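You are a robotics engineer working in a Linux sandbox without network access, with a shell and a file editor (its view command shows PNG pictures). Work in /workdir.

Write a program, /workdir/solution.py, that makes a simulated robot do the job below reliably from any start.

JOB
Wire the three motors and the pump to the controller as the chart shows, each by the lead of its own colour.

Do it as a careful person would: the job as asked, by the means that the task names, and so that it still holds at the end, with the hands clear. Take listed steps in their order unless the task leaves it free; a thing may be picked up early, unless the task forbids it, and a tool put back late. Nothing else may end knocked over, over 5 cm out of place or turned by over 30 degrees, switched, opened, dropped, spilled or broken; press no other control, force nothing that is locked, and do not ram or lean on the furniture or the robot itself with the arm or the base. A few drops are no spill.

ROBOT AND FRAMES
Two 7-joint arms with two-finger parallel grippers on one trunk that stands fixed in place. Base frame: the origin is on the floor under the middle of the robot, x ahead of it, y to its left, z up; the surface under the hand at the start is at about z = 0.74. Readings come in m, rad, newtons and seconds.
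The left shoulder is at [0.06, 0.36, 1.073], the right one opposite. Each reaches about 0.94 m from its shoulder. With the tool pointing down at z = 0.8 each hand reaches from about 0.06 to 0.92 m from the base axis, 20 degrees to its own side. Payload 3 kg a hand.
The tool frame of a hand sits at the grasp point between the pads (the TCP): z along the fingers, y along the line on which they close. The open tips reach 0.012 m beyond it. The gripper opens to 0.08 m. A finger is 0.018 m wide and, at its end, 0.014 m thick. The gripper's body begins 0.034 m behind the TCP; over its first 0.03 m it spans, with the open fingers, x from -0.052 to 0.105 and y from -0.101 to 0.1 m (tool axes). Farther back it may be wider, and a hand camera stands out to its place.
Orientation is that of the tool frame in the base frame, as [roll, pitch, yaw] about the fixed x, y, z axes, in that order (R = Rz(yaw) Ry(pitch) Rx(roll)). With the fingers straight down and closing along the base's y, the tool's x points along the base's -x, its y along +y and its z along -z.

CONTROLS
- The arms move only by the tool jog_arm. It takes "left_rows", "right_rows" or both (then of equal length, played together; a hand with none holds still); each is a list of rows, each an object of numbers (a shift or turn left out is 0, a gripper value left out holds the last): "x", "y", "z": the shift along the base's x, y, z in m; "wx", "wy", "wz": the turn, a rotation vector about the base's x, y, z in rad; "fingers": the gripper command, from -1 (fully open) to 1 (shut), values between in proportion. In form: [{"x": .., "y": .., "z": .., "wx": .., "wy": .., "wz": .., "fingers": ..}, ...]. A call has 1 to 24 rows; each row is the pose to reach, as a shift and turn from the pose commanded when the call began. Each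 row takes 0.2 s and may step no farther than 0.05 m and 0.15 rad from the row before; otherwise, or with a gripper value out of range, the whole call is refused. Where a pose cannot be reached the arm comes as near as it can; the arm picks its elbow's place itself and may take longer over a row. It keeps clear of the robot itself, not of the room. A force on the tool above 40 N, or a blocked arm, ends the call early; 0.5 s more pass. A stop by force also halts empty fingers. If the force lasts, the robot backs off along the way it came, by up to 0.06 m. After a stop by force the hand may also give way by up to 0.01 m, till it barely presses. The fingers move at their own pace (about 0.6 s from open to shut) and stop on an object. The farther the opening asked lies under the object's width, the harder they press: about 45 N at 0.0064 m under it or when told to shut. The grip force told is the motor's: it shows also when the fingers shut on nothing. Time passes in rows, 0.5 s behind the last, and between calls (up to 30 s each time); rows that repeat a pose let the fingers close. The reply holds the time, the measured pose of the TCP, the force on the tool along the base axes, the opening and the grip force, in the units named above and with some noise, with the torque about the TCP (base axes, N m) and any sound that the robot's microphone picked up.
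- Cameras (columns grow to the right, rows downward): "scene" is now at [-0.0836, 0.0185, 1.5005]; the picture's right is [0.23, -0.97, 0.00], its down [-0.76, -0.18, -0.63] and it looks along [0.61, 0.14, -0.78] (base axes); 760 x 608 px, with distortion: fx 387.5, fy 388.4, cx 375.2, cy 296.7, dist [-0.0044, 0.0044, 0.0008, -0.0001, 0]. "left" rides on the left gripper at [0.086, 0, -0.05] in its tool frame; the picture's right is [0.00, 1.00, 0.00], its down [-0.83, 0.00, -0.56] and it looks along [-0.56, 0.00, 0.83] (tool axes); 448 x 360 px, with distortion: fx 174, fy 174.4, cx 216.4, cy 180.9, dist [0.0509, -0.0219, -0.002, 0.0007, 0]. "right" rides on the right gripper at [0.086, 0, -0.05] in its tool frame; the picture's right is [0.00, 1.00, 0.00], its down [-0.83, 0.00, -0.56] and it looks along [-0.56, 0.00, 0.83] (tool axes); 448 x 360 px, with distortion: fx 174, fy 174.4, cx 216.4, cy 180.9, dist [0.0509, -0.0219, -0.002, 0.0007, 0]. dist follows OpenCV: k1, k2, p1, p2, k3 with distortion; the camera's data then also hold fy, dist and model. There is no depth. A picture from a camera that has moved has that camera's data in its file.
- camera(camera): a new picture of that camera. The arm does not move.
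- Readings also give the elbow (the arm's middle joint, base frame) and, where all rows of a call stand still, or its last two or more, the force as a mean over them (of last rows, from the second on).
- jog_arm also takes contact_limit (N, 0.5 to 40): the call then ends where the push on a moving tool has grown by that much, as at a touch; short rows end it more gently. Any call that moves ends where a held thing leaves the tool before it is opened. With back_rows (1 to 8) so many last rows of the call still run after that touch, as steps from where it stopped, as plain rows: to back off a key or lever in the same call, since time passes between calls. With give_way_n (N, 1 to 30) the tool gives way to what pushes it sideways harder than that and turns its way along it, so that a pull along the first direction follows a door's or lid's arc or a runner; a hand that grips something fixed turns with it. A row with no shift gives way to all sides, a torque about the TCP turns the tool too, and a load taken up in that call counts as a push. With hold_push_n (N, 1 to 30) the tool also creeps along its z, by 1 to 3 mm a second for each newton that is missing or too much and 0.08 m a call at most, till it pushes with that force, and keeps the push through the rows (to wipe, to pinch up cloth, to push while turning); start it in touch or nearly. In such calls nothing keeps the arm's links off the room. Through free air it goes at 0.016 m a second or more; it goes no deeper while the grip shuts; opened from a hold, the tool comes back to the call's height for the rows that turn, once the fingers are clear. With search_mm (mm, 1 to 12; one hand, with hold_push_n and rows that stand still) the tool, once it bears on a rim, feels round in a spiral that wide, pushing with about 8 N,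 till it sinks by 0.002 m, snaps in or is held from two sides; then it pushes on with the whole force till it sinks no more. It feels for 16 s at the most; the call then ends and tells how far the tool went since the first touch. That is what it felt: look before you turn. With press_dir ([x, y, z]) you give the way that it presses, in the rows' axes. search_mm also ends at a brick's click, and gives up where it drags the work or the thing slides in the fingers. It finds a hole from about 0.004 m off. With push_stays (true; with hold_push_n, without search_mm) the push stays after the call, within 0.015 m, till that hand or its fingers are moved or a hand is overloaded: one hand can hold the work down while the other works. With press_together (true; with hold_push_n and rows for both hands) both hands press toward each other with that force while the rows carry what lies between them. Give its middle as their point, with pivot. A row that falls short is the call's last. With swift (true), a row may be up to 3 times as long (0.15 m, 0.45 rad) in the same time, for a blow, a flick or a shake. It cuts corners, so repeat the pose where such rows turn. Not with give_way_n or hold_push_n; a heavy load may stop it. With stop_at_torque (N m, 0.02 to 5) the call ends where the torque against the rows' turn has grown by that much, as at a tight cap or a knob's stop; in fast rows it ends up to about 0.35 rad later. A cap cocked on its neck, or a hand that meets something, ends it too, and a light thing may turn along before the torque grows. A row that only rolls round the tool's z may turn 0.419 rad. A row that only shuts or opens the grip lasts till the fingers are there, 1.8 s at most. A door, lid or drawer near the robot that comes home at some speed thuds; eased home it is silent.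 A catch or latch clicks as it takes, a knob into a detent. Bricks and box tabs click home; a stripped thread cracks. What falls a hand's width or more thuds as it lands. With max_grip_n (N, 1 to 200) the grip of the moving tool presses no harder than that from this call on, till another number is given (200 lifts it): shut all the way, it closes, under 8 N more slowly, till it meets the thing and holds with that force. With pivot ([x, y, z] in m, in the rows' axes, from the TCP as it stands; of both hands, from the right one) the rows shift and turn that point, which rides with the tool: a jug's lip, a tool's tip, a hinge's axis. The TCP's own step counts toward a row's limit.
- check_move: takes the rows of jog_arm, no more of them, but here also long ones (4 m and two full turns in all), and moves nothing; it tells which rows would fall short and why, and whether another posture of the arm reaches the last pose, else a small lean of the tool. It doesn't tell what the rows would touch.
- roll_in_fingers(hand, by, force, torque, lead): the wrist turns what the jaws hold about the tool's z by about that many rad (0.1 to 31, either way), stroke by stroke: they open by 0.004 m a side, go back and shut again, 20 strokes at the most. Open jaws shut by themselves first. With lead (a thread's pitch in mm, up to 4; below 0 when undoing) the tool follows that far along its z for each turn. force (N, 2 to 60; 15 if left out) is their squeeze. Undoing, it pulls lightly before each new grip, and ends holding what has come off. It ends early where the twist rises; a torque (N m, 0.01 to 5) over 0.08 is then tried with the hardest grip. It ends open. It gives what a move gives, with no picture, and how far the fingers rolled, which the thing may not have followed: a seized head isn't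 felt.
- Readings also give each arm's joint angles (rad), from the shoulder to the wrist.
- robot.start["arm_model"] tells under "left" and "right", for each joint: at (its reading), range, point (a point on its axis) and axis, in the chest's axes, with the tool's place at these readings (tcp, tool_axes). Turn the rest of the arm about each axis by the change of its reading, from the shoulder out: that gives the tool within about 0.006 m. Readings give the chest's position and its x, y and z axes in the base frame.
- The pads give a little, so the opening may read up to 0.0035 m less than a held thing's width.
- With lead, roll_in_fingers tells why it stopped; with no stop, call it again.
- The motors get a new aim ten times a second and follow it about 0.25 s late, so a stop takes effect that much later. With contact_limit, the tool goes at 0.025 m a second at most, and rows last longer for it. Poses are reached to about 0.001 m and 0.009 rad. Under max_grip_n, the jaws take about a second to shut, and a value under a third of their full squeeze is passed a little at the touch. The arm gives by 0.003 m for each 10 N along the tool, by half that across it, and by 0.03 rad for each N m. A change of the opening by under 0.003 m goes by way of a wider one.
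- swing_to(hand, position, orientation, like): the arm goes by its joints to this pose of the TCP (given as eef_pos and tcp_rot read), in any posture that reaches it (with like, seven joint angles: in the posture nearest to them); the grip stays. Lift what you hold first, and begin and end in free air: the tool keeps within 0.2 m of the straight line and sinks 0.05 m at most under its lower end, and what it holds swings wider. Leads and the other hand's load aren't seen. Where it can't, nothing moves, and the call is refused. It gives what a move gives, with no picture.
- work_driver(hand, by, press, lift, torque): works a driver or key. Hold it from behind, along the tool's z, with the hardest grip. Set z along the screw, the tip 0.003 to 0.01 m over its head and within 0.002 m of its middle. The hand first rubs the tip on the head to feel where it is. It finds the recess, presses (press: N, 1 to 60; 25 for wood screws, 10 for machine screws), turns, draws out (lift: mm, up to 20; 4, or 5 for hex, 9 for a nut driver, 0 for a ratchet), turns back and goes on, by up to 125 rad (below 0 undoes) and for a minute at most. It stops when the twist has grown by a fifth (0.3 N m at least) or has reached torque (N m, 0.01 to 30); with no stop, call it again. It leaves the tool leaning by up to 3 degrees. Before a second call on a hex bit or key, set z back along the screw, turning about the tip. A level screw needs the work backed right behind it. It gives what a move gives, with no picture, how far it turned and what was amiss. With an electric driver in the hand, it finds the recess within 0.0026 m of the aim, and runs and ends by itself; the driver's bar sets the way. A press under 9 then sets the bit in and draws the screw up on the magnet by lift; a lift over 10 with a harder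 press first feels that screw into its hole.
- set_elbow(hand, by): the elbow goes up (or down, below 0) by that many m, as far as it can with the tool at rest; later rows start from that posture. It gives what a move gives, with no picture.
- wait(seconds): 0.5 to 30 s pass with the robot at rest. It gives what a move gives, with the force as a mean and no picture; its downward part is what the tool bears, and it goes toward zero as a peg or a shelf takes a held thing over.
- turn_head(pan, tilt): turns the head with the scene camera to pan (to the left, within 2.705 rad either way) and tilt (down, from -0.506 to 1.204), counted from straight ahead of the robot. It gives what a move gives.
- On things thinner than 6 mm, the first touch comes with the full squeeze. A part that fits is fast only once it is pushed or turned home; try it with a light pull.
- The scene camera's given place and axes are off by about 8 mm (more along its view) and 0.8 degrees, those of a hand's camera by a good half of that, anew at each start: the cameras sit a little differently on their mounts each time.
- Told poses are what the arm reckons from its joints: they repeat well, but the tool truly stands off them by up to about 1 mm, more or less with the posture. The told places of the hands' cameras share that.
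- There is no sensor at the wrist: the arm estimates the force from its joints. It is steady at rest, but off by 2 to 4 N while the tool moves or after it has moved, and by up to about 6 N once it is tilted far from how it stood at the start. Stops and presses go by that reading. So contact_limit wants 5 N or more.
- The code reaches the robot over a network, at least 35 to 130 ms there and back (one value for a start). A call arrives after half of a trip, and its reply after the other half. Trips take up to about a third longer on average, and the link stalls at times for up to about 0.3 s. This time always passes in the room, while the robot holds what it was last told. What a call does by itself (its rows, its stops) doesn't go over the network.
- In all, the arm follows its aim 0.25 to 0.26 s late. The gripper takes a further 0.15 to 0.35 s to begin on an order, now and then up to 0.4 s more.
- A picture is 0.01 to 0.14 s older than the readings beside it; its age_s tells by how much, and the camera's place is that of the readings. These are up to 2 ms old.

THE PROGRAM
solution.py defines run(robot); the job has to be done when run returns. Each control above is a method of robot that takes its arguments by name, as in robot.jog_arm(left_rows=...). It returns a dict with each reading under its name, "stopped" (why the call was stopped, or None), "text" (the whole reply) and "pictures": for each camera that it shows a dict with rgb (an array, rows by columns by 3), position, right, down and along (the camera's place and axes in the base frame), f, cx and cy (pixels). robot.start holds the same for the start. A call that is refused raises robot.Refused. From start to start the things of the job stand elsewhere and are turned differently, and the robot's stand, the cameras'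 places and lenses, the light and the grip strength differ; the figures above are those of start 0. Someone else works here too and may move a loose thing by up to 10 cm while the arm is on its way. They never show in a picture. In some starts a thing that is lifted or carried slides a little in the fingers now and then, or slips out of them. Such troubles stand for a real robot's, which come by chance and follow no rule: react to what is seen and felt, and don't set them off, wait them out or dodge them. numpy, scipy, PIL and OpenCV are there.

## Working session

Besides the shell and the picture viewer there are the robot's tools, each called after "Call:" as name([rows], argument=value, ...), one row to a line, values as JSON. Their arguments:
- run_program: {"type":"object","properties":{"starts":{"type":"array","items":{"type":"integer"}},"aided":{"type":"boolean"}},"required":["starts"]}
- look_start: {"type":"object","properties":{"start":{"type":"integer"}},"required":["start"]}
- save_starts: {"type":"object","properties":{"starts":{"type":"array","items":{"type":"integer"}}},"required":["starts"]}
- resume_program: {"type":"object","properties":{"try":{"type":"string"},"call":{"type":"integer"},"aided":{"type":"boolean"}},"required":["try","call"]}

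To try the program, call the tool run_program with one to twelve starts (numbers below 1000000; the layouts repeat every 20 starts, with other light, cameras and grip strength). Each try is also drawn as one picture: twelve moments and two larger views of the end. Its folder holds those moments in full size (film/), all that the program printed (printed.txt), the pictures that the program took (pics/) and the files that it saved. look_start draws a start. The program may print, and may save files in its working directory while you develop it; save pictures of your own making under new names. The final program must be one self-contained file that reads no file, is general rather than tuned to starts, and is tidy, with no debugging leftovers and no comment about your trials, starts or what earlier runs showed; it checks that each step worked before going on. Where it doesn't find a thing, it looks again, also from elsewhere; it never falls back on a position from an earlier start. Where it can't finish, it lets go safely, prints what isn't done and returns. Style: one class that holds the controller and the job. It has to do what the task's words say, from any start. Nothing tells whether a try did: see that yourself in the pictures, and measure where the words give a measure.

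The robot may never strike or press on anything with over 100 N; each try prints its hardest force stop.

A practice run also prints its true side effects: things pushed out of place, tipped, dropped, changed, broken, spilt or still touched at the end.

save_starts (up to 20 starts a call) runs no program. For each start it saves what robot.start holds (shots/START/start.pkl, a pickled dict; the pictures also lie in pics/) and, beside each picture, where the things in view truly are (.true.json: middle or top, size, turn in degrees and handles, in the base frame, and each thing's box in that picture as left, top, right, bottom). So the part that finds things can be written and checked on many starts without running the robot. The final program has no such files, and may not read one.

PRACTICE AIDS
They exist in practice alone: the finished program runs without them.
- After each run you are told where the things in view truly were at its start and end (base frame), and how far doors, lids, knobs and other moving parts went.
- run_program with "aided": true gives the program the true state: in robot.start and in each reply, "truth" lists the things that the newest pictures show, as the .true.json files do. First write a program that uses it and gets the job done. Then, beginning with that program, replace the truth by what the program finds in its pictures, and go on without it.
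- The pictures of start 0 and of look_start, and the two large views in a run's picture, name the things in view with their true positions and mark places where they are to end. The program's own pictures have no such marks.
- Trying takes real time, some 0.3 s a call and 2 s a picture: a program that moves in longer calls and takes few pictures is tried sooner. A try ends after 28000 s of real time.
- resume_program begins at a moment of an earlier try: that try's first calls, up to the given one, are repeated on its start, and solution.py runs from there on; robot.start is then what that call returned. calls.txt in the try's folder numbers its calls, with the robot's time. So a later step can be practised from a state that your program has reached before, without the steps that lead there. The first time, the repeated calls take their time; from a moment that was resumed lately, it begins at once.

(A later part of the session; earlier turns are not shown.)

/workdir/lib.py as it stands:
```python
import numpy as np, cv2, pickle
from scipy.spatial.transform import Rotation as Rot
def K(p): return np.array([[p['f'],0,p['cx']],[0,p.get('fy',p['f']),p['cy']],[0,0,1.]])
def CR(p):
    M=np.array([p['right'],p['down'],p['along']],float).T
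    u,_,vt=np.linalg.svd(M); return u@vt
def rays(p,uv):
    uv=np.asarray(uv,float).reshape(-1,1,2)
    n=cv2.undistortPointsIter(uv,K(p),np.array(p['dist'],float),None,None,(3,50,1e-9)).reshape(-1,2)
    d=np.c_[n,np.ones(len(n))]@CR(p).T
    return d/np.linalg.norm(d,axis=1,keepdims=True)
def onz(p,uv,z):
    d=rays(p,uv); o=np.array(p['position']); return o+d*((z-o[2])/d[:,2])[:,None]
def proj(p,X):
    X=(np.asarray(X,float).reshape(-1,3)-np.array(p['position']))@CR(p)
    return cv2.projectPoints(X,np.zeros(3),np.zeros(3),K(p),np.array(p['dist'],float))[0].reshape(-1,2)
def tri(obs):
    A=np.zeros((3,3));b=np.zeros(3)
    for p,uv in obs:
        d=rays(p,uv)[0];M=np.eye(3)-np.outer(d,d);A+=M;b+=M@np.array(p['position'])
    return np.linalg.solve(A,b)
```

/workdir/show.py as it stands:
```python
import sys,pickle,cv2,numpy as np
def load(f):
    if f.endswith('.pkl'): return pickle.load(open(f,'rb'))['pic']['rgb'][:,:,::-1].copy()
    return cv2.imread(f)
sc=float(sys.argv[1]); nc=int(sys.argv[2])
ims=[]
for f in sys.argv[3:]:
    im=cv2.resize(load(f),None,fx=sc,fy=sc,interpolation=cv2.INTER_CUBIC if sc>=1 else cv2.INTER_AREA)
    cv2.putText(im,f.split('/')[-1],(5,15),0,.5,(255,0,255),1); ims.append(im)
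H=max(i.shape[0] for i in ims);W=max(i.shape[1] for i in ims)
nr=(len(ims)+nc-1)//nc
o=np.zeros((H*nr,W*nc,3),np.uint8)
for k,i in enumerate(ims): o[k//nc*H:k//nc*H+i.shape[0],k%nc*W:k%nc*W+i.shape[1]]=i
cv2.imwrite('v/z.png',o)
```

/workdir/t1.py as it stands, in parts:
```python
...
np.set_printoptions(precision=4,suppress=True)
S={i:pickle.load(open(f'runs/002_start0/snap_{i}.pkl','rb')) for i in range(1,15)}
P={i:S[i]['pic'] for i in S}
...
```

```bash
cd /workdir; cat > t3.py <<'E'
from lib import *
from scipy.optimize import least_squares
from scipy.ndimage import map_coordinates, gaussian_filter1d
np.set_printoptions(precision=4,suppress=True,linewidth=200)
S={i:pickle.load(open(f'runs/002_start0/snap_{i}.pkl','rb')) for i in range(1,15)}
P={i:S[i]['pic'] for i in S}
HUE={'r':(2,14,.5),'y':(45,10,.6),'g':(135,35,.35),'b':(221,22,.35)}
def masks(rgb):
    hsv=cv2.cvtColor(cv2.GaussianBlur(rgb.astype(np.float32)/255,(0,0),.7),cv2.COLOR_RGB2HSV)
    return {k:((np.abs((hsv[...,0]-h+180)%360-180)<w)&(hsv[...,1]>s)&(hsv[...,1]*hsv[...,2]>.07)).astype(np.uint8) for k,(h,w,s) in HUE.items()}
def hits(img,pts,nrm,reach=2.5):
    t=np.arange(-reach,reach+.01,.25)
    q=pts[:,None]+t[None,:,None]*nrm[:,None]
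    pr=np.stack([map_coordinates(img[...,c].astype(float),[q[...,1],q[...,0]],order=1) for c in range(3)],-1)
    dv=pr[:,:3].mean(1)-pr[:,-3:].mean(1)
    s=np.einsum('ntc,nc->nt',pr-pr[:,-3:].mean(1)[:,None],dv)/(dv**2).sum(1)[:,None]
    off=np.clip(s,0,1).mean(1)*(2*reach+.25)-reach-.125
    return pts+off[:,None]*nrm
def quads(rgb):
    out=[]
    for k,m in masks(rgb).items():
        cs,hi=cv2.findContours(m,cv2.RETR_CCOMP,cv2.CHAIN_APPROX_NONE)
        for c,h in zip(cs,hi[0] if hi is not None else []):
            if h[3]>=0 or h[2]<0 or cv2.contourArea(c)<100: continue
            hull=cv2.convexHull(c)
            if cv2.contourArea(c)<.88*cv2.contourArea(hull): continue
            q=cv2.approxPolyN(hull.astype(np.float32),4).reshape(-1,2)
            ctr=q.mean(0)
            if m[int(ctr[1]+.5),int(ctr[0]+.5)]: continue
            for it in range(3):
                L=[]
                for i in range(4):
                    a,b=q[i],q[(i+1)%4];n=np.array([b[1]-a[1],a[0]-b[0]]);n/=np.linalg.norm(n)
                    if n@(a-ctr)<0:n=-n
                    p=hits(rgb,a+np.linspace(.2,.8,10)[:,None]*(b-a),np.tile(n,(10,1)),2)
                    vx,vy,x,y=cv2.fitLine(p.astype(np.float32),cv2.DIST_L2,0,.01,.01).ravel()
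                    L.append(np.cross([x,y,1],[x+vx,y+vy,1]))
                q=np.array([np.cross(L[i-1],L[i]) for i in range(4)]);q=q[:,:2]/q[:,2:]
            out.append((k,q))
    return out
Y={'rM':.404,'bM':.294,'yC':.167,'rC':.131,'gC':.095,'bC':.059,'yM':-.066,'gM':-.176}
names=list(Y);obs=[]
for i in (1,2,3,4,6,7,8,12):
    for k,q in quads(P[i]['rgb']):
        d=rays(P[i],q);o=P[i]['position'];X=o+d*((.68-o[0])/d[:,0])[:,None]
        c=X.mean(0);n=min([n for n in names if n[0]==k],key=lambda n:abs(Y[n]-c[1]))
        print(i,n,c,np.ptp(X,axis=0))
        obs.append((i,names.index(n),np.sign(X-c)*[0,1,1],q))
def cam(p,x):
    R=CR(p);q=dict(p);q['position']=p['position']+R@x[:3];R=R@Rot.from_rotvec(x[3:6]).as_matrix()
    q['right'],q['down'],q['along']=R.T;return q
def res(x):
    r=[x[:3]/.003*.1,x[3:6]/.006*.1]
    for i,j,sg,q in obs:
        r.append((proj(cam(P[i],x),x[8+3*j:11+3*j]+sg*[0,x[6]/2,x[7]/2])-q).ravel())
    return np.concatenate(r)
x0=np.r_[np.zeros(6),.026,.022,np.ravel([[.68,Y[n],.789] for n in names])]
r=least_squares(res,x0,x_scale=.001,loss='soft_l1',f_scale=.3)
print(r.x[:8],np.std(r.fun));print(r.x[8:].reshape(-1,3))
print(np.sqrt(np.diag(np.linalg.inv(r.jac.T@r.jac)))[:14]*.15)
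pickle.dump({i:cam(P[i],r.x) for i in P},open('v/cal.pkl','wb'))
E
python3 t3.py
```

```text
1 rM [0.68   0.3987 0.7923] [0.     0.0299 0.0411]
1 rC [0.68   0.1303 0.7896] [0.     0.0262 0.0247]
1 gC [0.68   0.0946 0.7909] [0.     0.0261 0.0283]
1 gM [ 0.68   -0.1724  0.7902] [0.     0.0274 0.029 ]
1 bM [0.68   0.2899 0.7892] [0.     0.0276 0.0228]
1 bC [0.68   0.0594 0.7894] [0.     0.0265 0.0244]
2 rC [0.68   0.1297 0.7886] [0.     0.026  0.0221]
2 yM [ 0.68   -0.0635  0.7884] [0.     0.026  0.0222]
2 yC [0.68   0.1648 0.7887] [0.     0.0261 0.0222]
2 gC [0.68   0.0945 0.7886] [0.     0.0256 0.0222]
2 bM [0.68  0.288 0.789] [0.     0.0264 0.0222]
2 bC [0.68   0.0602 0.7886] [0.     0.0255 0.0222]
3 rC [0.68   0.1299 0.789 ] [0.     0.0261 0.0227]
3 yM [ 0.68   -0.0634  0.789 ] [0.     0.0321 0.0223]
3 gC [0.68   0.0946 0.789 ] [0.     0.0259 0.0224]
3 bC [0.68   0.0592 0.7889] [0.     0.0259 0.022 ]
4 rC [0.68   0.1294 0.7888] [0.    0.026 0.022]
4 gC [0.68   0.0941 0.7888] [0.     0.0259 0.0221]
6 rC [0.68   0.1278 0.7896] [0.     0.0264 0.0228]
6 yM [ 0.68   -0.0676  0.7894] [0.    0.026 0.022]
6 gC [0.68   0.0922 0.7894] [0.     0.0261 0.022 ]
6 gM [ 0.68   -0.1757  0.7892] [0.     0.0262 0.0225]
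6 bC [0.68   0.0565 0.7894] [0.     0.0269 0.0225]
7 yM [ 0.68   -0.0674  0.7887] [0.     0.0259 0.0221]
7 gM [ 0.68   -0.175   0.7886] [0.     0.0259 0.0221]
7 bC [0.68   0.0566 0.7891] [0.     0.0261 0.022 ]
8 yM [ 0.68   -0.0665  0.7845] [0.     0.0282 0.0315]
8 bC [0.68   0.064  0.7825] [0.     0.0284 0.0241]
12 yM [ 0.68   -0.0708  0.7872] [0.     0.026  0.0218]
[-0.0029 -0.0049 -0.     -0.005  -0.0023 -0.0025  0.0263  0.0224] 2.015790492835519
[[ 0.5806  0.2626  0.8716]
 [ 0.6797  0.2888  0.7845]
 [ 0.679   0.1627  0.7852]
 [ 0.6794  0.1271  0.7851]
 [ 0.6797  0.0911  0.7851]
 [ 0.6795  0.0556  0.7852]
 [ 0.6803 -0.0705  0.7852]
 [ 0.6806 -0.1809  0.7853]]
[0.0001 0.0003 0.0003 0.0005 0.0003 0.0003 0.     0.     0.002  0.0027 0.0017 0.0004 0.0004 0.0004]
```

```bash
cd /workdir; cat >> lib.py <<'E'
def rect(p,o,a,b,na,nb,res,gain=1.5,tick=.001):
    A,B=np.meshgrid((np.arange(na)-na/2)*res,(np.arange(nb)-nb/2)*res)
    X=np.array(o)+A[...,None]*np.array(a)+B[...,None]*np.array(b)
    uv=proj(p,X).reshape(nb,na,2).astype(np.float32)
    im=cv2.remap(p['rgb'][:,:,::-1].copy(),uv[...,0],uv[...,1],cv2.INTER_CUBIC)
    im=np.clip(im*gain,0,255).astype(np.uint8)
    for k in range(-80,81):
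        x=int(na/2+k*tick/res);y=int(nb/2+k*tick/res);L=(24 if k==0 else 14) if k%5==0 else 6
        cv2.line(im,(x,0),(x,L),(255,0,255));cv2.line(im,(0,y),(L,y),(255,0,255))
    return im
E
cat > t1.py <<'E'
from lib import *
np.set_printoptions(precision=4,suppress=True)
P=pickle.load(open('v/cal.pkl','rb'))
h=lambda u,v:((u%896)/2-.25,(v%720)/2-.25)
print('ctl top corner',tri([(P[1],h(315,508)),(P[2],h(1108,635)),(P[6],h(572,592))]))
print('Z top',tri([(P[1],h(161,500)),(P[6],h(384,546)),(P[7],h(1259,661))]))
print('Z shaft',tri([(P[1],h(198,565)),(P[6],h(431,608)),(P[2],h(950,712)),(P[3],h(58,1383))]))
print('pump nozzle',tri([(P[1],h(63,570)),(P[6],h(246,618))]))
print('ctl foot',tri([(P[1],h(338,424)),(P[2],h(1185,470)),(P[6],h(585,411)),(P[7],h(1545,442)),(P[10],h(464,624))]))
r=[rect(P[4],[.68,.091,.785],[0,-1,0],[0,0,-1],500,400,1e-4,2.5),rect(P[7],[.68,-.071,.785],[0,-1,0],[0,0,-1],500,400,1e-4,2.5),rect(P[8],[.68,-.071,.785],[0,-1,0],[0,0,-1],500,400,1e-4)]
a=np.radians(101);ax=[np.cos(a),np.sin(a),0];sd=[np.sin(a),-np.cos(a),0]
r2=[rect(P[6],[.543,-.019,.754],ax,sd,500,400,1e-4,1.2),rect(P[6],[.543,-.019,.7505],ax,sd,500,400,1e-4,1.2),rect(P[11],np.array([.543,-.019,.747])+.021*np.array(ax),sd,[0,0,-1],500,400,1e-4,1.2)]
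cv2.imwrite('v/z.png',np.vstack([np.hstack(r),np.hstack(r2)]))
E
python3 t1.py
```

```text
ctl top corner [0.7046 0.0066 0.8177]
Z top [ 0.6871 -0.0928  0.8134]
Z shaft [ 0.7339 -0.0703  0.836 ]
pump nozzle [ 0.7358 -0.1701  0.8388]
ctl foot [0.6803 0.0204 0.7422]
```

View /workdir/v/z.png

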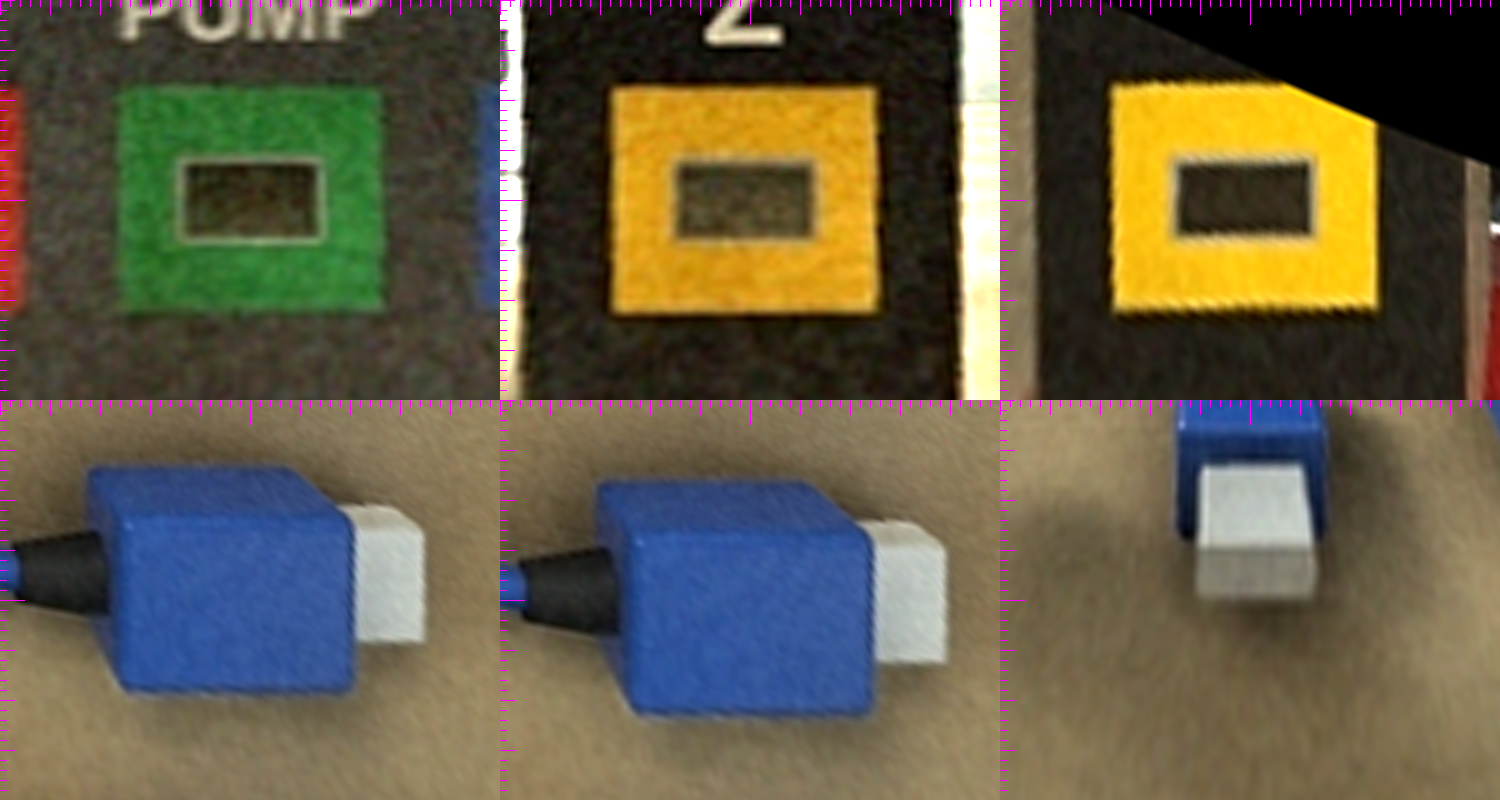

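```bash
cd /workdir; cat > base_dev.py <<'E'
import numpy as np, cv2, pickle, time
from scipy.spatial.transform import Rotation as Rot
np.set_printoptions(precision=4,suppress=True,linewidth=200)
DOWN=np.diag([-1.,1,-1])
def tool(yaw=0,tilt=0):
    return Rot.from_euler('z',yaw).as_matrix()@Rot.from_euler('y',-tilt).as_matrix()@DOWN
class B:
    def __init__(s,robot):
        s.r=robot; s.last=robot.start; s.n=0
        if 'left_eef_pos' not in s.last: s.last=robot.wait(seconds=.5)
        s.cmd={h:s.pose(h) for h in ('left','right')}
    def pose(s,h):
        return np.array(s.last[h+'_eef_pos']),Rot.from_euler('xyz',s.last[h+'_tcp_rot']).as_matrix()
    def extra(s):
        return [l for l in s.last['text'].split('\n') if not l.startswith(('time','left_','right_','chest','head p','left joints','right joints'))]
    def move(s,h,p=None,R=None,fingers=None,step=.04,hold=0,**kw):
        if p is None: p=s.cmd[h][0]
        if R is None: R=s.cmd[h][1]
        p=np.array(p,float)
        for it in range(6):
            p0,R0=s.cmd[h]
            d=p-p0; w=Rot.from_matrix(R@R0.T).as_rotvec()
            n=max(1,int(np.ceil(max(np.linalg.norm(d)/step,np.linalg.norm(w)/.13))))
            rows=[]
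            for i in range(1,min(n+hold,24)+1):
                f=min(1,i/n)
                r=dict(zip(('x','y','z','wx','wy','wz'),map(float,np.r_[d,w]*f)))
                if fingers is not None: r['fingers']=fingers
                rows.append(r)
            s.last=s.r.jog_arm(**{h+'_rows':rows},**kw)
            s.cmd[h]=(p0+d*f,Rot.from_rotvec(w*f).as_matrix()@R0)
            if n<=24 or s.last['stopped']: break
        print('move',h,s.last['time'],p,'err',(s.pose(h)[0]-p)*1e3,Rot.from_matrix(s.pose(h)[1]@R.T).as_rotvec().round(3),s.last[h+'_contact_force'],s.last[h+'_opening'],s.last[h+'_finger_force'],s.extra())
        if s.last['stopped'] or 'hold_push_n' in kw or 'give_way_n' in kw: s.cmd[h]=s.pose(h)
        return s.last
    def snap(s,c,name=None):
        r=s.r.camera(camera=c); p=r['pictures'][c]
        s.n+=1
        pickle.dump(dict(pic=p,truth=r.get('truth'),read={k:v for k,v in s.last.items() if k!='pictures'}),open(f'snap_{name or s.n}.pkl','wb'))
        return r
    def plugs(s,c,col):
        t=[x for x in s.snap(c)['truth'] if x['name']==col+' plug']
        print('snap',s.n,[(x['centre'],x['yaw'],x['tilt'],x['foot_top_z']) for x in t]); return t
E
cat base_dev.py - > solution.py <<'E'
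def run(robot):
    b=B(robot);h='right'
    b.move('left',[.45,.45,1.05],tool())
    P=np.array([.587,-.011,.7535]);R=tool(np.radians(101))
    b.move(h,P+[0,0,.06],R,fingers=.2)
    b.plugs(h,'blue')
    b.move(h,P,R,step=.015)
    b.move(h,fingers=1)
    b.plugs(h,'blue')
    b.move(h,P+[0,0,.05],step=.015)
    b.plugs(h,'blue')
    S=np.array([.6796,.0553,.7851+.0065])
    b.move(h,S-[.05,0,0],tool(),step=.02)
    b.plugs(h,'blue');b.plugs('scene','blue')
    b.move('left',[.60,.23,.80],tool(np.radians(-80),.25))
    b.plugs('left','blue')
    b.move(h,S-[.026,0,0],step=.01,hold=2)
    b.plugs(h,'blue');b.plugs('left','blue')
    b.move(h,S-[.008,0,0],step=.002,contact_limit=8)
    b.plugs(h,'blue');b.plugs('left','blue')
    b.move(h,hold=8,hold_push_n=20,search_mm=3,press_dir=[1,0,0])
    b.plugs(h,'blue');b.plugs('left','blue')
    b.move(h,b.cmd[h][0]-[.003,0,0],step=.001,hold=3)
    b.plugs(h,'blue')
    b.move(h,b.cmd[h][0]+[.002,0,0],step=.001,hold=3)
    b.move(h,fingers=.4)
    b.move(h,b.cmd[h][0]+[0,0,.04],step=.01)
    b.plugs(h,'blue');b.plugs('left','blue')
    b.move(h,[.45,-.3,1.0])
    b.plugs('scene','blue')
E
```

```text
(no output)
```

Call:
run_program(starts=[0], aided=true)

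```text
start 0: the program ran to its end; ended at 41 s after 31 calls; force stops 1, the hardest at 40 N; side effects: none; picture: runs/003_start0/film.png
truly, at the start (base frame, m): red lead middle [0.493, 0.387, 0.743]; red plug middle [0.436, 0.263, 0.747], turned 170.0 degrees; red plug middle [0.464, 0.244, 0.748], turned 154.0 degrees; blue lead middle [0.591, -0.154, 0.742]; blue plug middle [0.543, -0.019, 0.747], turned 11.0 degrees; blue plug middle [0.587, -0.011, 0.747], turned 11.0 degrees; yellow lead middle [0.548, 0.271, 0.743]; yellow plug middle [0.61, 0.141, 0.747], turned -148.0 degrees; yellow plug middle [0.645, 0.168, 0.747], turned -145.0 degrees; green lead middle [0.41, 0.005, 0.741]; green plug middle [0.465, 0.137, 0.747], turned -32.0 degrees; green plug middle [0.503, 0.114, 0.747], turned -32.0 degrees
truly, at the end (base frame, m): red lead middle [0.493, 0.387, 0.743]; red plug middle [0.436, 0.263, 0.747], turned 170.0 degrees; red plug middle [0.464, 0.244, 0.748], turned 154.0 degrees; blue lead middle [0.591, -0.154, 0.742]; blue plug middle [0.543, -0.019, 0.747], turned 11.0 degrees; blue plug middle [0.587, -0.011, 0.747], turned 11.0 degrees; yellow lead middle [0.548, 0.271, 0.743]; yellow plug middle [0.61, 0.141, 0.747], turned -148.0 degrees; yellow plug middle [0.645, 0.168, 0.747], turned -145.0 degrees; green lead middle [0.41, 0.005, 0.741]; green plug middle [0.465, 0.137, 0.747], turned -32.0 degrees; green plug middle [0.503, 0.114, 0.747], turned -32.0 degrees; wiring chart middle [0.927, 0.138, 0.873], turned -79.0 degrees
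.  -0.8] [ 0.007 -0.003  0.004] [-0.6, -0.2, -0.2] 0.0 34.4 ['stops so far: 1, the hardest at 40 N']
snap 7 [([0.543, -0.019, 0.747], 11.0, 90, [0.74, 0.754]), ([0.587, -0.011, 0.747], 11.0, 90, [0.74, 0.754])]
snap 8 [([0.543, -0.019, 0.747], 11.0, 90, [0.74, 0.754]), ([0.587, -0.011, 0.747], 11.0, 90, [0.74, 0.754])]
move right 21.0 [0.6716 0.0553 0.7916] err [-1.9 -0.6 -0.5] [ 0.009 -0.003  0.004] [-1.4, -1.1, -0.6] 0.0 34.8 ['stops so far: 1, the hardest at 40 N', "stopped in row 10 (right hand): the force on the tool changed by as much as was asked; the commanded pose now lies on the row's line, as far along as the tool got"]
snap 9 [([0.543, -0.019, 0.747], 11.0, 90, [0.74, 0.754]), ([0.587, -0.011, 0.747], 11.0, 90, [0.74, 0.754])]
snap 10 [([0.543, -0.019, 0.747], 11.0, 90, [0.74, 0.754]), ([0.587, -0.011, 0.747], 11.0, 90, [0.74, 0.754])]
move right 29.1 [0.6697 0.0547 0.7911] err [ 0.3 -6.1  6.5] [ 0.014 -0.002 -0.005] [-9.7, 3.3, -0.1] 0.0 34.8 ['the right tool went since the first touch: [0.0001, -0.0062, 0.0064]', 'stops so far: 1, the hardest at 40 N']
snap 11 [([0.543, -0.019, 0.747], 11.0, 90, [0.74, 0.754]), ([0.587, -0.011, 0.747], 11.0, 90, [0.74, 0.754])]
snap 12 [([0.543, -0.019, 0.747], 11.0, 90, [0.74, 0.754]), ([0.587, -0.011, 0.747], 11.0, 90, [0.74, 0.754])]
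move right 31.4 [0.667  0.0486 0.7976] err [ 2.8 -3.8 -0.5] [ 0.     0.003 -0.   ] [-4.0, 0.5, -0.5] 0.0 35.3 ['stops so far: 1, the hardest at 40 N']
snap 13 [([0.543, -0.019, 0.747], 11.0, 90, [0.74, 0.754]), ([0.587, -0.011, 0.747], 11.0, 90, [0.74, 0.754])]
move right 33.4 [0.669  0.0486 0.7976] err [ 0.9 -3.8 -0.5] [ 0.002 -0.     0.   ] [-8.4, -0.8, 0.1] 0.0 35.0 ['stops so far: 1, the hardest at 40 N']
move right 35.5 [0.669  0.0486 0.7976] err [ 0.9 -4.1 -0.4] [ 0.002 -0.002  0.   ] [0.2, -0.8, -1.1] 0.0239 0.0 ['stops so far: 1, the hardest at 40 N']
move right 37.1 [0.669  0.0486 0.8376] err [ 2.5 -3.9 -2.7] [0.009 0.009 0.   ] [-3.5, -0.2, -5.0] 0.0239 0.1 ['stops so far: 1, the hardest at 40 N']
snap 14 [([0.543, -0.019, 0.747], 11.0, 90, [0.74, 0.754]), ([0.587, -0.011, 0.747], 11.0, 90, [0.74, 0.754])]
snap 15 [([0.543, -0.019, 0.747], 11.0, 90, [0.74, 0.754]), ([0.587, -0.011, 0.747], 11.0, 90, [0.74, 0.754])]
move right 40.4 [ 0.45 -0.3   1.  ] err [ 3.2 -4.2 -1.3] [0.009 0.001 0.001] [1.1, 0.0, 0.0] 0.0239 0.0 ['stops so far: 1, the hardest at 40 N']
snap 16 [([0.543, -0.019, 0.747], 11.0, 90, [0.74, 0.754]), ([0.587, -0.011, 0.747], 11.0, 90, [0.74, 0.754])]
```

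```bash
cd /workdir; R=$(ls -d runs/* | tail -1); cat $R/printed.txt | cut -c1-400; python3 show.py 1 4 $R/snap_{2,3,4,6,7,8,9,10,11,12,14,15}.pkl; cp v/z.png v/a.png; python3 show.py 1 2 $R/snap_{5,16}.pkl
```

```text
move left 1.6 [0.45 0.45 1.05] err [-0.4  0.6 -0.2] [-0.004  0.    -0.   ] [-0.5, -2.6, 0.0] 0.08 0.0 []
move right 5.1 [ 0.587  -0.011   0.8135] err [ 0.2 -0.3  0.1] [-0.002 -0.001  0.005] [-1.7, -1.2, 1.4] 0.0317 0.0 []
snap 1 [([0.543, -0.019, 0.747], 11.0, 90, [0.74, 0.754]), ([0.587, -0.011, 0.747], 11.0, 90, [0.74, 0.754])]
move right 6.7 [ 0.587  -0.011   0.7535] err [ 2.6  2.4 24.2] [ 0.024 -0.061 -0.008] [-1.5, -0.3, -0.7] 0.0317 0.1 ['stops so far: 1, the hardest at 40 N', 'stopped in row 4 (right hand): the force on the tool passed its limit at 40 N (the readings are from after the stop); the commanded pose is now the measured one']
move right 8.0 [ 0.5896 -0.0086  0.7777] err [-0.1 -0.1  0. ] [-0.     0.002  0.   ] [-2.8, -1.6, 1.7] 0.0 34.0 ['stops so far: 1, the hardest at 40 N']
snap 2 [([0.543, -0.019, 0.747], 11.0, 90, [0.74, 0.754]), ([0.587, -0.011, 0.747], 11.0, 90, [0.74, 0.754])]
move right 9.2 [ 0.587  -0.011   0.8035] err [-0.6 -1.1 -0.8] [-0.003  0.011  0.   ] [-0.8, 1.4, -2.1] 0.0 34.6 ['stops so far: 1, the hardest at 40 N']
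snap 3 [([0.543, -0.019, 0.747], 11.0, 90, [0.74, 0.754]), ([0.587, -0.011, 0.747], 11.0, 90, [0.74, 0.754])]
move right 12.7 [0.6296 0.0553 0.7916] err [-0.2 -0.5 -0.3] [ 0.007 -0.002  0.   ] [-0.6, -2.3, 1.2] 0.0 34.6 ['stops so far: 1, the hardest at 40 N']
snap 4 [([0.543, -0.019, 0.747], 11.0, 90, [0.74, 0.754]), ([0.587, -0.011, 0.747], 11.0, 90, [0.74, 0.754])]
snap 5 [([0.543, -0.019, 0.747], 11.0, 90, [0.74, 0.754]), ([0.587, -0.011, 0.747], 11.0, 90, [0.74, 0.754])]
move left 16.0 [0.6  0.23 0.8 ] err [-0.8  0.2 -0.5] [-0.     0.002 -0.002] [-0.9, -0.2, -2.0] 0.08 0.1 ['stops so far: 1, the hardest at 40 N']
snap 6 [([0.543, -0.019, 0.747], 11.0, 90, [0.74, 0.754]), ([0.587, -0.011, 0.747], 11.0, 90, [0.74, 0.754])]
move right 17.8 [0.6536 0.0553 0.7916] err [-1.  -1.  -0.8] [ 0.007 -0.003  0.004] [-0.6, -0.2, -0.2] 0.0 34.4 ['stops so far: 1, the hardest at 40 N']
snap 7 [([0.543, -0.019, 0.747], 11.0, 90, [0.74, 0.754]), ([0.587, -0.011, 0.747], 11.0, 90, [0.74, 0.754])]
snap 8 [([0.543, -0.019, 0.747], 11.0, 90, [0.74, 0.754]), ([0.587, -0.011, 0.747], 11.0, 90, [0.74, 0.754])]
move right 21.0 [0.6716 0.0553 0.7916] err [-1.9 -0.6 -0.5] [ 0.009 -0.003  0.004] [-1.4, -1.1, -0.6] 0.0 34.8 ['stops so far: 1, the hardest at 40 N', "stopped in row 10 (right hand): the force on the tool changed by as much as was asked; the commanded pose now lies on the row's line, as far along as the tool got"]
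snap 9 [([0.543, -0.019, 0.747], 11.0, 90, [0.74, 0.754]), ([0.587, -0.011, 0.747], 11.0, 90, [0.74, 0.754])]
snap 10 [([0.543, -0.019, 0.747], 11.0, 90, [0.74, 0.754]), ([0.587, -0.011, 0.747], 11.0, 90, [0.74, 0.754])]
move right 29.1 [0.6697 0.0547 0.7911] err [ 0.3 -6.1  6.5] [ 0.014 -0.002 -0.005] [-9.7, 3.3, -0.1] 0.0 34.8 ['the right tool went since the first touch: [0.0001, -0.0062, 0.0064]', 'stops so far: 1, the hardest at 40 N']
snap 11 [([0.543, -0.019, 0.747], 11.0, 90, [0.74, 0.754]), ([0.587, -0.011, 0.747], 11.0, 90, [0.74, 0.754])]
snap 12 [([0.543, -0.019, 0.747], 11.0, 90, [0.74, 0.754]), ([0.587, -0.011, 0.747], 11.0, 90, [0.74, 0.754])]
move right 31.4 [0.667  0.0486 0.7976] err [ 2.8 -3.8 -0.5] [ 0.     0.003 -0.   ] [-4.0, 0.5, -0.5] 0.0 35.3 ['stops so far: 1, the hardest at 40 N']
snap 13 [([0.543, -0.019, 0.747], 11.0, 90, [0.74, 0.754]), ([0.587, -0.011, 0.747], 11.0, 90, [0.74, 0.754])]
move right 33.4 [0.669  0.0486 0.7976] err [ 0.9 -3.8 -0.5] [ 0.002 -0.     0.   ] [-8.4, -0.8, 0.1] 0.0 35.0 ['stops so far: 1, the hardest at 40 N']
move right 35.5 [0.669  0.0486 0.7976] err [ 0.9 -4.1 -0.4] [ 0.002 -0.002  0.   ] [0.2, -0.8, -1.1] 0.0239 0.0 ['stops so far: 1, the hardest at 40 N']
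move right 37.1 [0.669  0.0486 0.8376] err [ 2.5 -3.9 -2.7] [0.009 0.009 0.   ] [-3.5, -0.2, -5.0] 0.0239 0.1 ['stops so far: 1, the hardest at 40 N']
snap 14 [([0.543, -0.019, 0.747], 11.0, 90, [0.74, 0.754]), ([0.587, -0.011, 0.747], 11.0, 90, [0.74, 0.754])]
snap 15 [([0.543, -0.019, 0.747], 11.0, 90, [0.74, 0.754]), ([0.587, -0.011, 0.747], 11.0, 90, [0.74, 0.754])]
move right 40.4 [ 0.45 -0.3   1.  ] err [ 3.2 -4.2 -1.3] [0.009 0.001 0.001] [1.1, 0.0, 0.0] 0.0239 0.0 ['stops so far: 1, the hardest at 40 N']
snap 16 [([0.543, -0.019, 0.747], 11.0, 90, [0.74, 0.754]), ([0.587, -0.011, 0.747], 11.0, 90, [0.74, 0.754])]
```

```bash
cd /workdir; ls runs/003_start0/film; python3 show.py 1.4 3 runs/003_start0/snap_{2,6,10,12,15,9}.pkl; cp v/z.png v/a.png; python3 show.py 1 2 $(ls runs/003_start0/film/* | sed -n '2,3p')
```

```text
00_0s.png
01_5s.png
02_5s.png
03_13s.png
04_13s.png
05_18s.png
06_18s.png
07_29s.png
08_35s.png
09_41s.png
10_41s.png
11_41s.png
```

View /workdir/v/a.png

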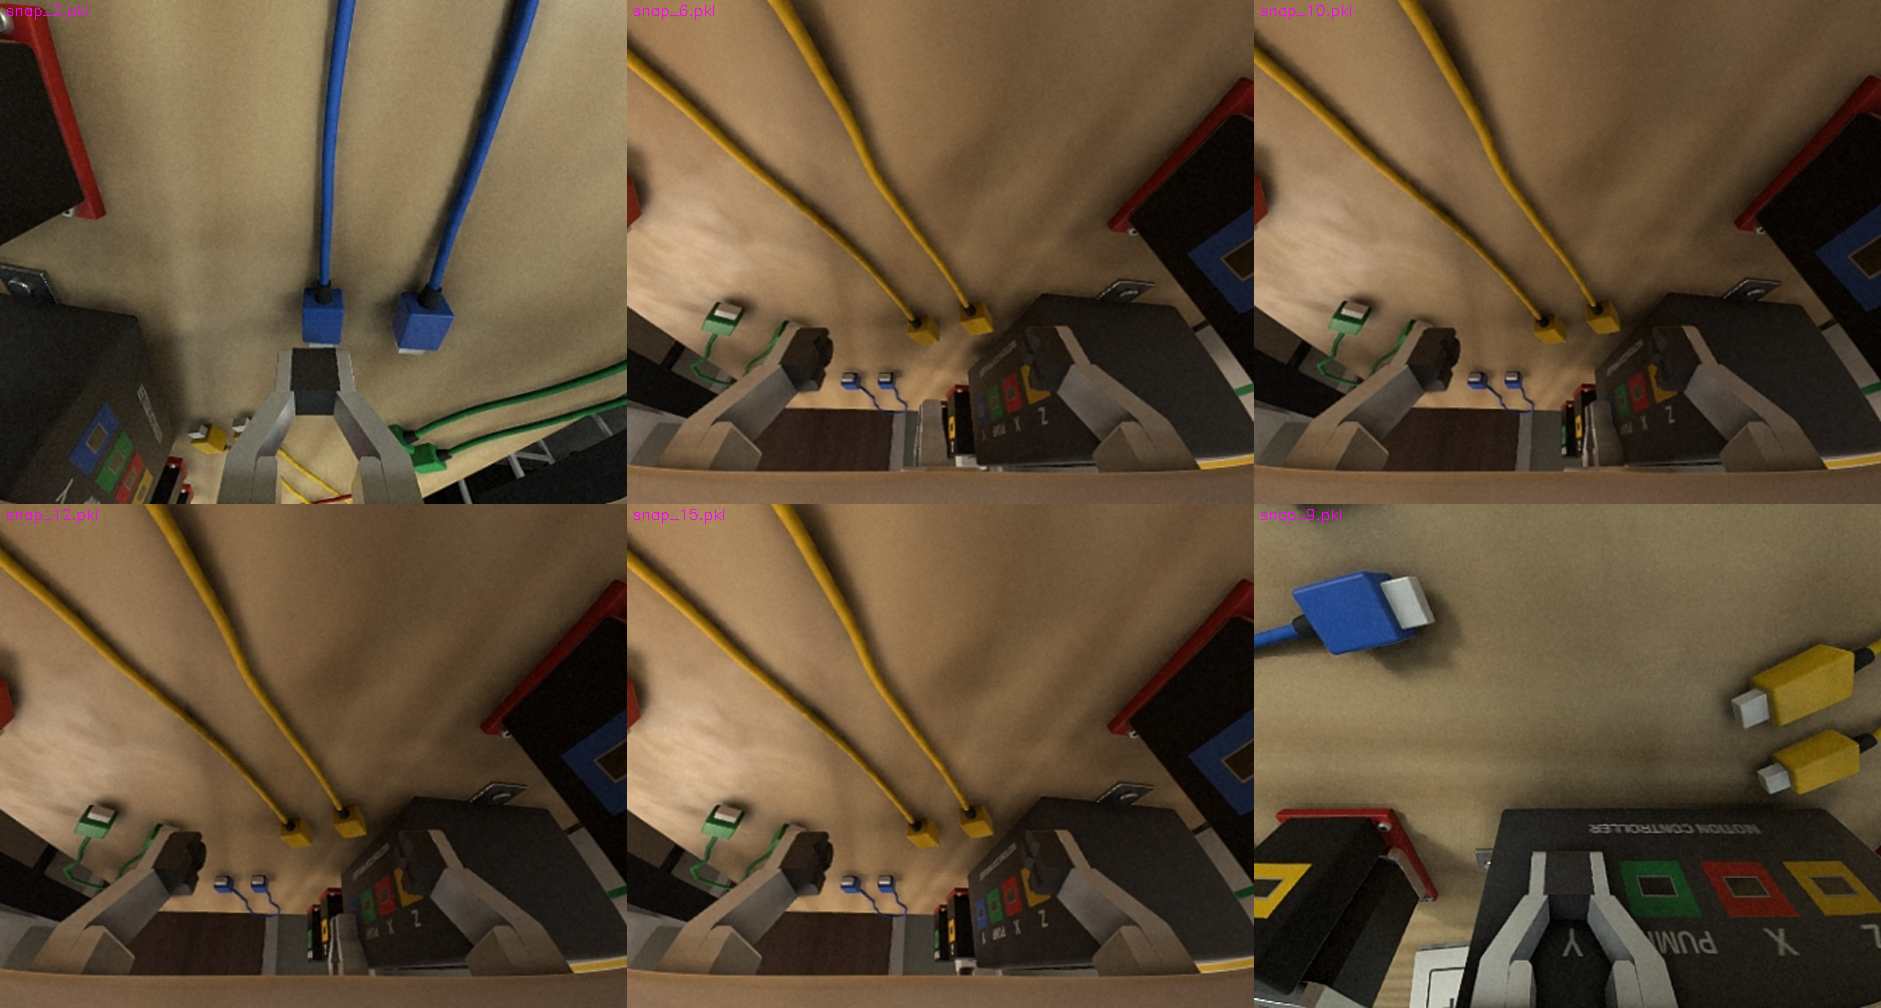

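View /workdir/v/z.png

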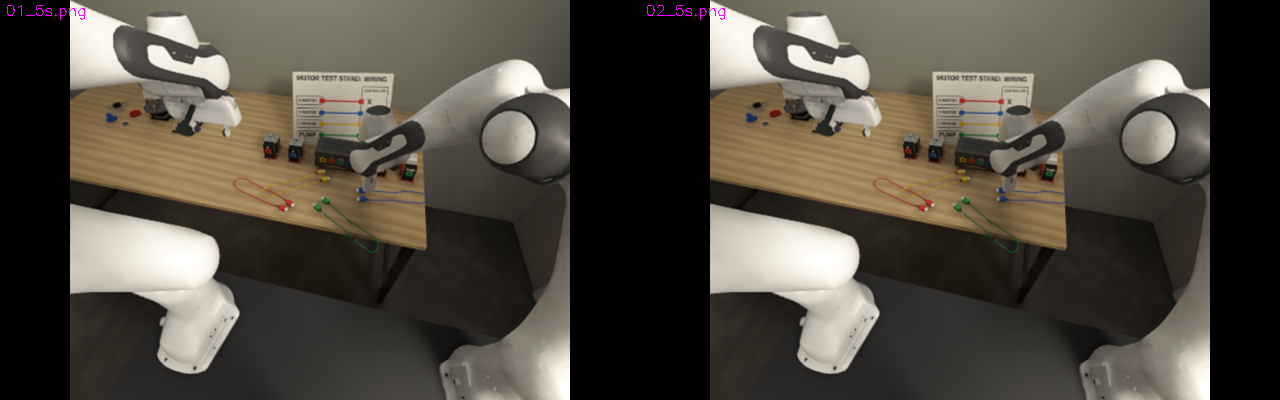

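```bash
cd /workdir; cat base_dev.py - > solution.py <<'E'
def run(robot):
    b=B(robot);h='right'
    b.move('left',[.45,.45,1.05],tool())
    P=np.array([.5434,-.021,.7535]);R=tool(np.radians(101))
    b.move(h,P+[0,0,.06],R,fingers=.2)
    if b.move(h,P,R,step=.015,contact_limit=8)['stopped']: return
    b.move(h,fingers=1)
    b.plugs(h,'blue')
    b.move(h,P+[0,0,.05],step=.015)
    b.plugs(h,'blue')
    S=np.array([.6796,.0553,.7851+.0065])
    b.move(h,S-[.05,0,0],tool(),step=.02)
    b.plugs(h,'blue');b.plugs('scene','blue')
    b.move('left',[.56,.22,.83],tool(np.radians(-60),.35))
    b.plugs('left','blue')
    b.move(h,S-[.028,0,0],step=.01,hold=2)
    b.plugs(h,'blue');b.plugs('left','blue')
    b.move(h,S-[.010,0,0],step=.002,contact_limit=8)
    b.plugs(h,'blue');b.plugs('left','blue')
    b.move(h,hold=8,hold_push_n=20,search_mm=3,press_dir=[1,0,0])
    b.plugs(h,'blue');b.plugs('left','blue')
    b.move(h,b.cmd[h][0]-[.005,0,0],step=.001,hold=3)
    b.plugs(h,'blue')
    b.move(h,b.cmd[h][0]+[.002,0,0],step=.001,hold=3)
    b.move(h,fingers=.4)
    b.move(h,b.cmd[h][0]+[-.005,0,.04],step=.01)
    b.plugs(h,'blue');b.plugs('left','blue')
    b.move(h,[.45,-.3,1.0]);b.move('left',[.45,.45,1.05],tool())
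    b.plugs('scene','blue')
    print(' '*2500)
E
```

```text
(no output)
```

Call:
run_program(starts=[0], aided=true)

```text
start 0: the program ran to its end; ended at 43 s after 31 calls; force stops 0; side effects: none; picture: runs/004_start0/film.png
truly, at the start (base frame, m): red lead middle [0.493, 0.387, 0.743]; red plug middle [0.436, 0.263, 0.747], turned 170.0 degrees; red plug middle [0.464, 0.244, 0.748], turned 154.0 degrees; blue lead middle [0.591, -0.154, 0.742]; blue plug middle [0.543, -0.019, 0.747], turned 11.0 degrees; blue plug middle [0.587, -0.011, 0.747], turned 11.0 degrees; yellow lead middle [0.548, 0.271, 0.743]; yellow plug middle [0.61, 0.141, 0.747], turned -148.0 degrees; yellow plug middle [0.645, 0.168, 0.747], turned -145.0 degrees; green lead middle [0.41, 0.005, 0.741]; green plug middle [0.465, 0.137, 0.747], turned -32.0 degrees; green plug middle [0.503, 0.114, 0.747], turned -32.0 degrees
truly, at the end (base frame, m): red lead middle [0.493, 0.387, 0.743]; red plug middle [0.436, 0.263, 0.747], turned 170.0 degrees; red plug middle [0.464, 0.244, 0.748], turned 154.0 degrees; blue lead middle [0.536, -0.043, 0.751]; blue plug middle [0.666, 0.056, 0.785], turned -90.0 degrees; blue plug middle [0.587, -0.01, 0.747], turned 13.0 degrees; yellow lead middle [0.548, 0.271, 0.743]; yellow plug middle [0.61, 0.141, 0.747], turned -148.0 degrees; yellow plug middle [0.645, 0.168, 0.747], turned -145.0 degrees; green lead middle [0.41, 0.005, 0.741]; green plug middle [0.465, 0.137, 0.747], turned -32.0 degrees; green plug middle [0.503, 0.114, 0.747], turned -32.0 degrees
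```

```bash
cd /workdir; R=$(ls -d runs/* | tail -1); cat $R/printed.txt | cut -c1-400; python3 show.py 1 4 $R/snap_{1,2,3,5,6,7,8,9,10,11,13,14}.pkl; cp v/z.png v/a.png; python3 show.py 1 2 $R/snap_{4,15}.pkl
```

```text
move left 1.6 [0.45 0.45 1.05] err [-0.3  0.5 -0.2] [-0.004  0.    -0.   ] [-0.6, -2.7, -0.1] 0.08 0.0 []
move right 5.1 [ 0.5434 -0.021   0.8135] err [0.  0.7 0.1] [-0.     0.002  0.002] [-1.7, -1.4, 1.6] 0.0317 0.0 []
move right 8.1 [ 0.5434 -0.021   0.7535] err [ 0.4 -0.1  0.4] [-0.     0.    -0.001] [-0.2, -1.8, 1.5] 0.0317 0.0 []
move right 9.3 [ 0.5434 -0.021   0.7535] err [ 0.4 -0.2  0.3] [-0.     0.    -0.001] [-0.3, -1.5, 1.3] 0.0169 44.8 []
snap 1 [([0.543, -0.019, 0.747], 11.0, 90, [0.74, 0.754]), ([0.587, -0.011, 0.747], 11.0, 90, [0.74, 0.754])]
move right 11.2 [ 0.5434 -0.021   0.8035] err [-0.1 -0.1  0. ] [-0.     0.002 -0.003] [1.9, 0.1, -0.4] 0.0169 45.1 []
snap 2 [([0.543, -0.019, 0.797], 11.0, 90, [0.79, 0.804]), ([0.587, -0.011, 0.747], 11.0, 90, [0.74, 0.754])]
move right 14.8 [0.6296 0.0553 0.7916] err [0.  0.3 0.4] [-0.002 -0.005  0.009] [-0.1, -0.7, 0.0] 0.0169 44.8 []
snap 3 [([0.631, 0.056, 0.785], -89.0, 90, [0.778, 0.792]), ([0.587, -0.01, 0.747], 14.0, 90, [0.74, 0.754])]
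snap 4 [([0.631, 0.056, 0.785], -89.0, 90, [0.778, 0.792]), ([0.587, -0.01, 0.747], 14.0, 90, [0.74, 0.754])]
move left 17.7 [0.56 0.22 0.83] err [-0.2 -0.2 -0.2] [-0.002 -0.003  0.   ] [-1.4, -0.3, -1.5] 0.08 0.2 []
snap 5 [([0.632, 0.055, 0.785], -90.0, 90, [0.778, 0.792]), ([0.587, -0.01, 0.747], 14.0, 90, [0.74, 0.754])]
move right 19.5 [0.6516 0.0553 0.7916] err [-0.4  0.3 -0.4] [-0.002 -0.005  0.001] [-0.9, -2.3, -0.9] 0.0169 45.2 []
snap 6 [([0.653, 0.056, 0.785], -90.0, 90, [0.778, 0.792]), ([0.587, -0.01, 0.747], 13.0, 90, [0.74, 0.754])]
snap 7 [([0.653, 0.056, 0.785], -90.0, 90, [0.778, 0.792]), ([0.587, -0.01, 0.747], 13.0, 90, [0.74, 0.754])]
move right 21.9 [0.6696 0.0553 0.7916] err [-9.1  0.1 -0.1] [-0.001 -0.007  0.001] [1.9, 0.3, -2.4] 0.0169 45.1 ["stopped in row 7 (right hand): the force on the tool changed by as much as was asked; the commanded pose now lies on the row's line, as far along as the tool got"]
snap 8 [([0.662, 0.056, 0.785], -90.0, 90, [0.778, 0.792]), ([0.587, -0.01, 0.747], 13.0, 90, [0.74, 0.754])]
snap 9 [([0.662, 0.056, 0.785], -90.0, 90, [0.778, 0.792]), ([0.587, -0.01, 0.747], 13.0, 90, [0.74, 0.754])]
move right 28.1 [0.6605 0.0554 0.7915] err [5.8 0.2 0.3] [ 0.     0.021 -0.006] [-0.6, -1.0, 0.0] 0.0169 44.9 ['the right tool went since the first touch: [0.0048, -0.0001, 0.0003]', 'heard: snap', 'stopped in row 9 (right hand): it sank and bears again, or is held from two sides; the commanded pose is now the measured one']
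snap 10 [([0.668, 0.056, 0.785], -90.0, 89, [0.778, 0.793]), ([0.587, -0.01, 0.747], 13.0, 90, [0.74, 0.754])]
snap 11 [([0.668, 0.056, 0.785], -90.0, 89, [0.778, 0.793]), ([0.587, -0.01, 0.747], 13.0, 90, [0.74, 0.754])]
move right 30.8 [0.6613 0.0556 0.7918] err [ 3.6 -0.2 -0.1] [ 0.002 -0.002 -0.   ] [7.9, 2.1, -1.8] 0.0169 45.3 []
snap 12 [([0.667, 0.056, 0.785], -90.0, 89, [0.778, 0.793]), ([0.587, -0.01, 0.747], 13.0, 90, [0.74, 0.754])]
move right 32.8 [0.6633 0.0556 0.7918] err [ 1.6 -0.2  0. ] [-0.  0.  0.] [2.1, 0.7, -0.4] 0.0169 44.6 []
move right 34.0 [0.6633 0.0556 0.7918] err [ 0.3  0.2 -0.1] [-0.  0.  0.] [-0.2, -1.6, -1.3] 0.0239 0.1 []
move right 36.0 [0.6583 0.0556 0.8318] err [ 0.5  0.1 -1. ] [-0.  0.  0.] [-0.3, 0.2, -1.2] 0.0239 0.0 []
snap 13 [([0.666, 0.056, 0.785], -90.0, 89, [0.778, 0.793]), ([0.587, -0.01, 0.747], 13.0, 90, [0.74, 0.754])]
snap 14 [([0.666, 0.056, 0.785], -90.0, 89, [0.778, 0.793]), ([0.587, -0.01, 0.747], 13.0, 90, [0.74, 0.754])]
move right 40.1 [ 0.45 -0.3   1.  ] err [1.1 0.1 0.3] [-0.  0.  0.] [-0.2, 0.7, -1.1] 0.0239 0.0 []
move left 42.6 [0.45 0.45 1.05] err [-1.  -0.1 -0.1] [-0.001 -0.005  0.004] [0.0, -2.0, 1.4] 0.08 0.1 []
snap 15 [([0.666, 0.056, 0.785], -90.0, 89, [0.778, 0.793]), ([0.587, -0.01, 0.747], 13.0, 90, [0.74, 0.754])]
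                                                                                                                                                                                                                                                                                                                                                                                                                
```

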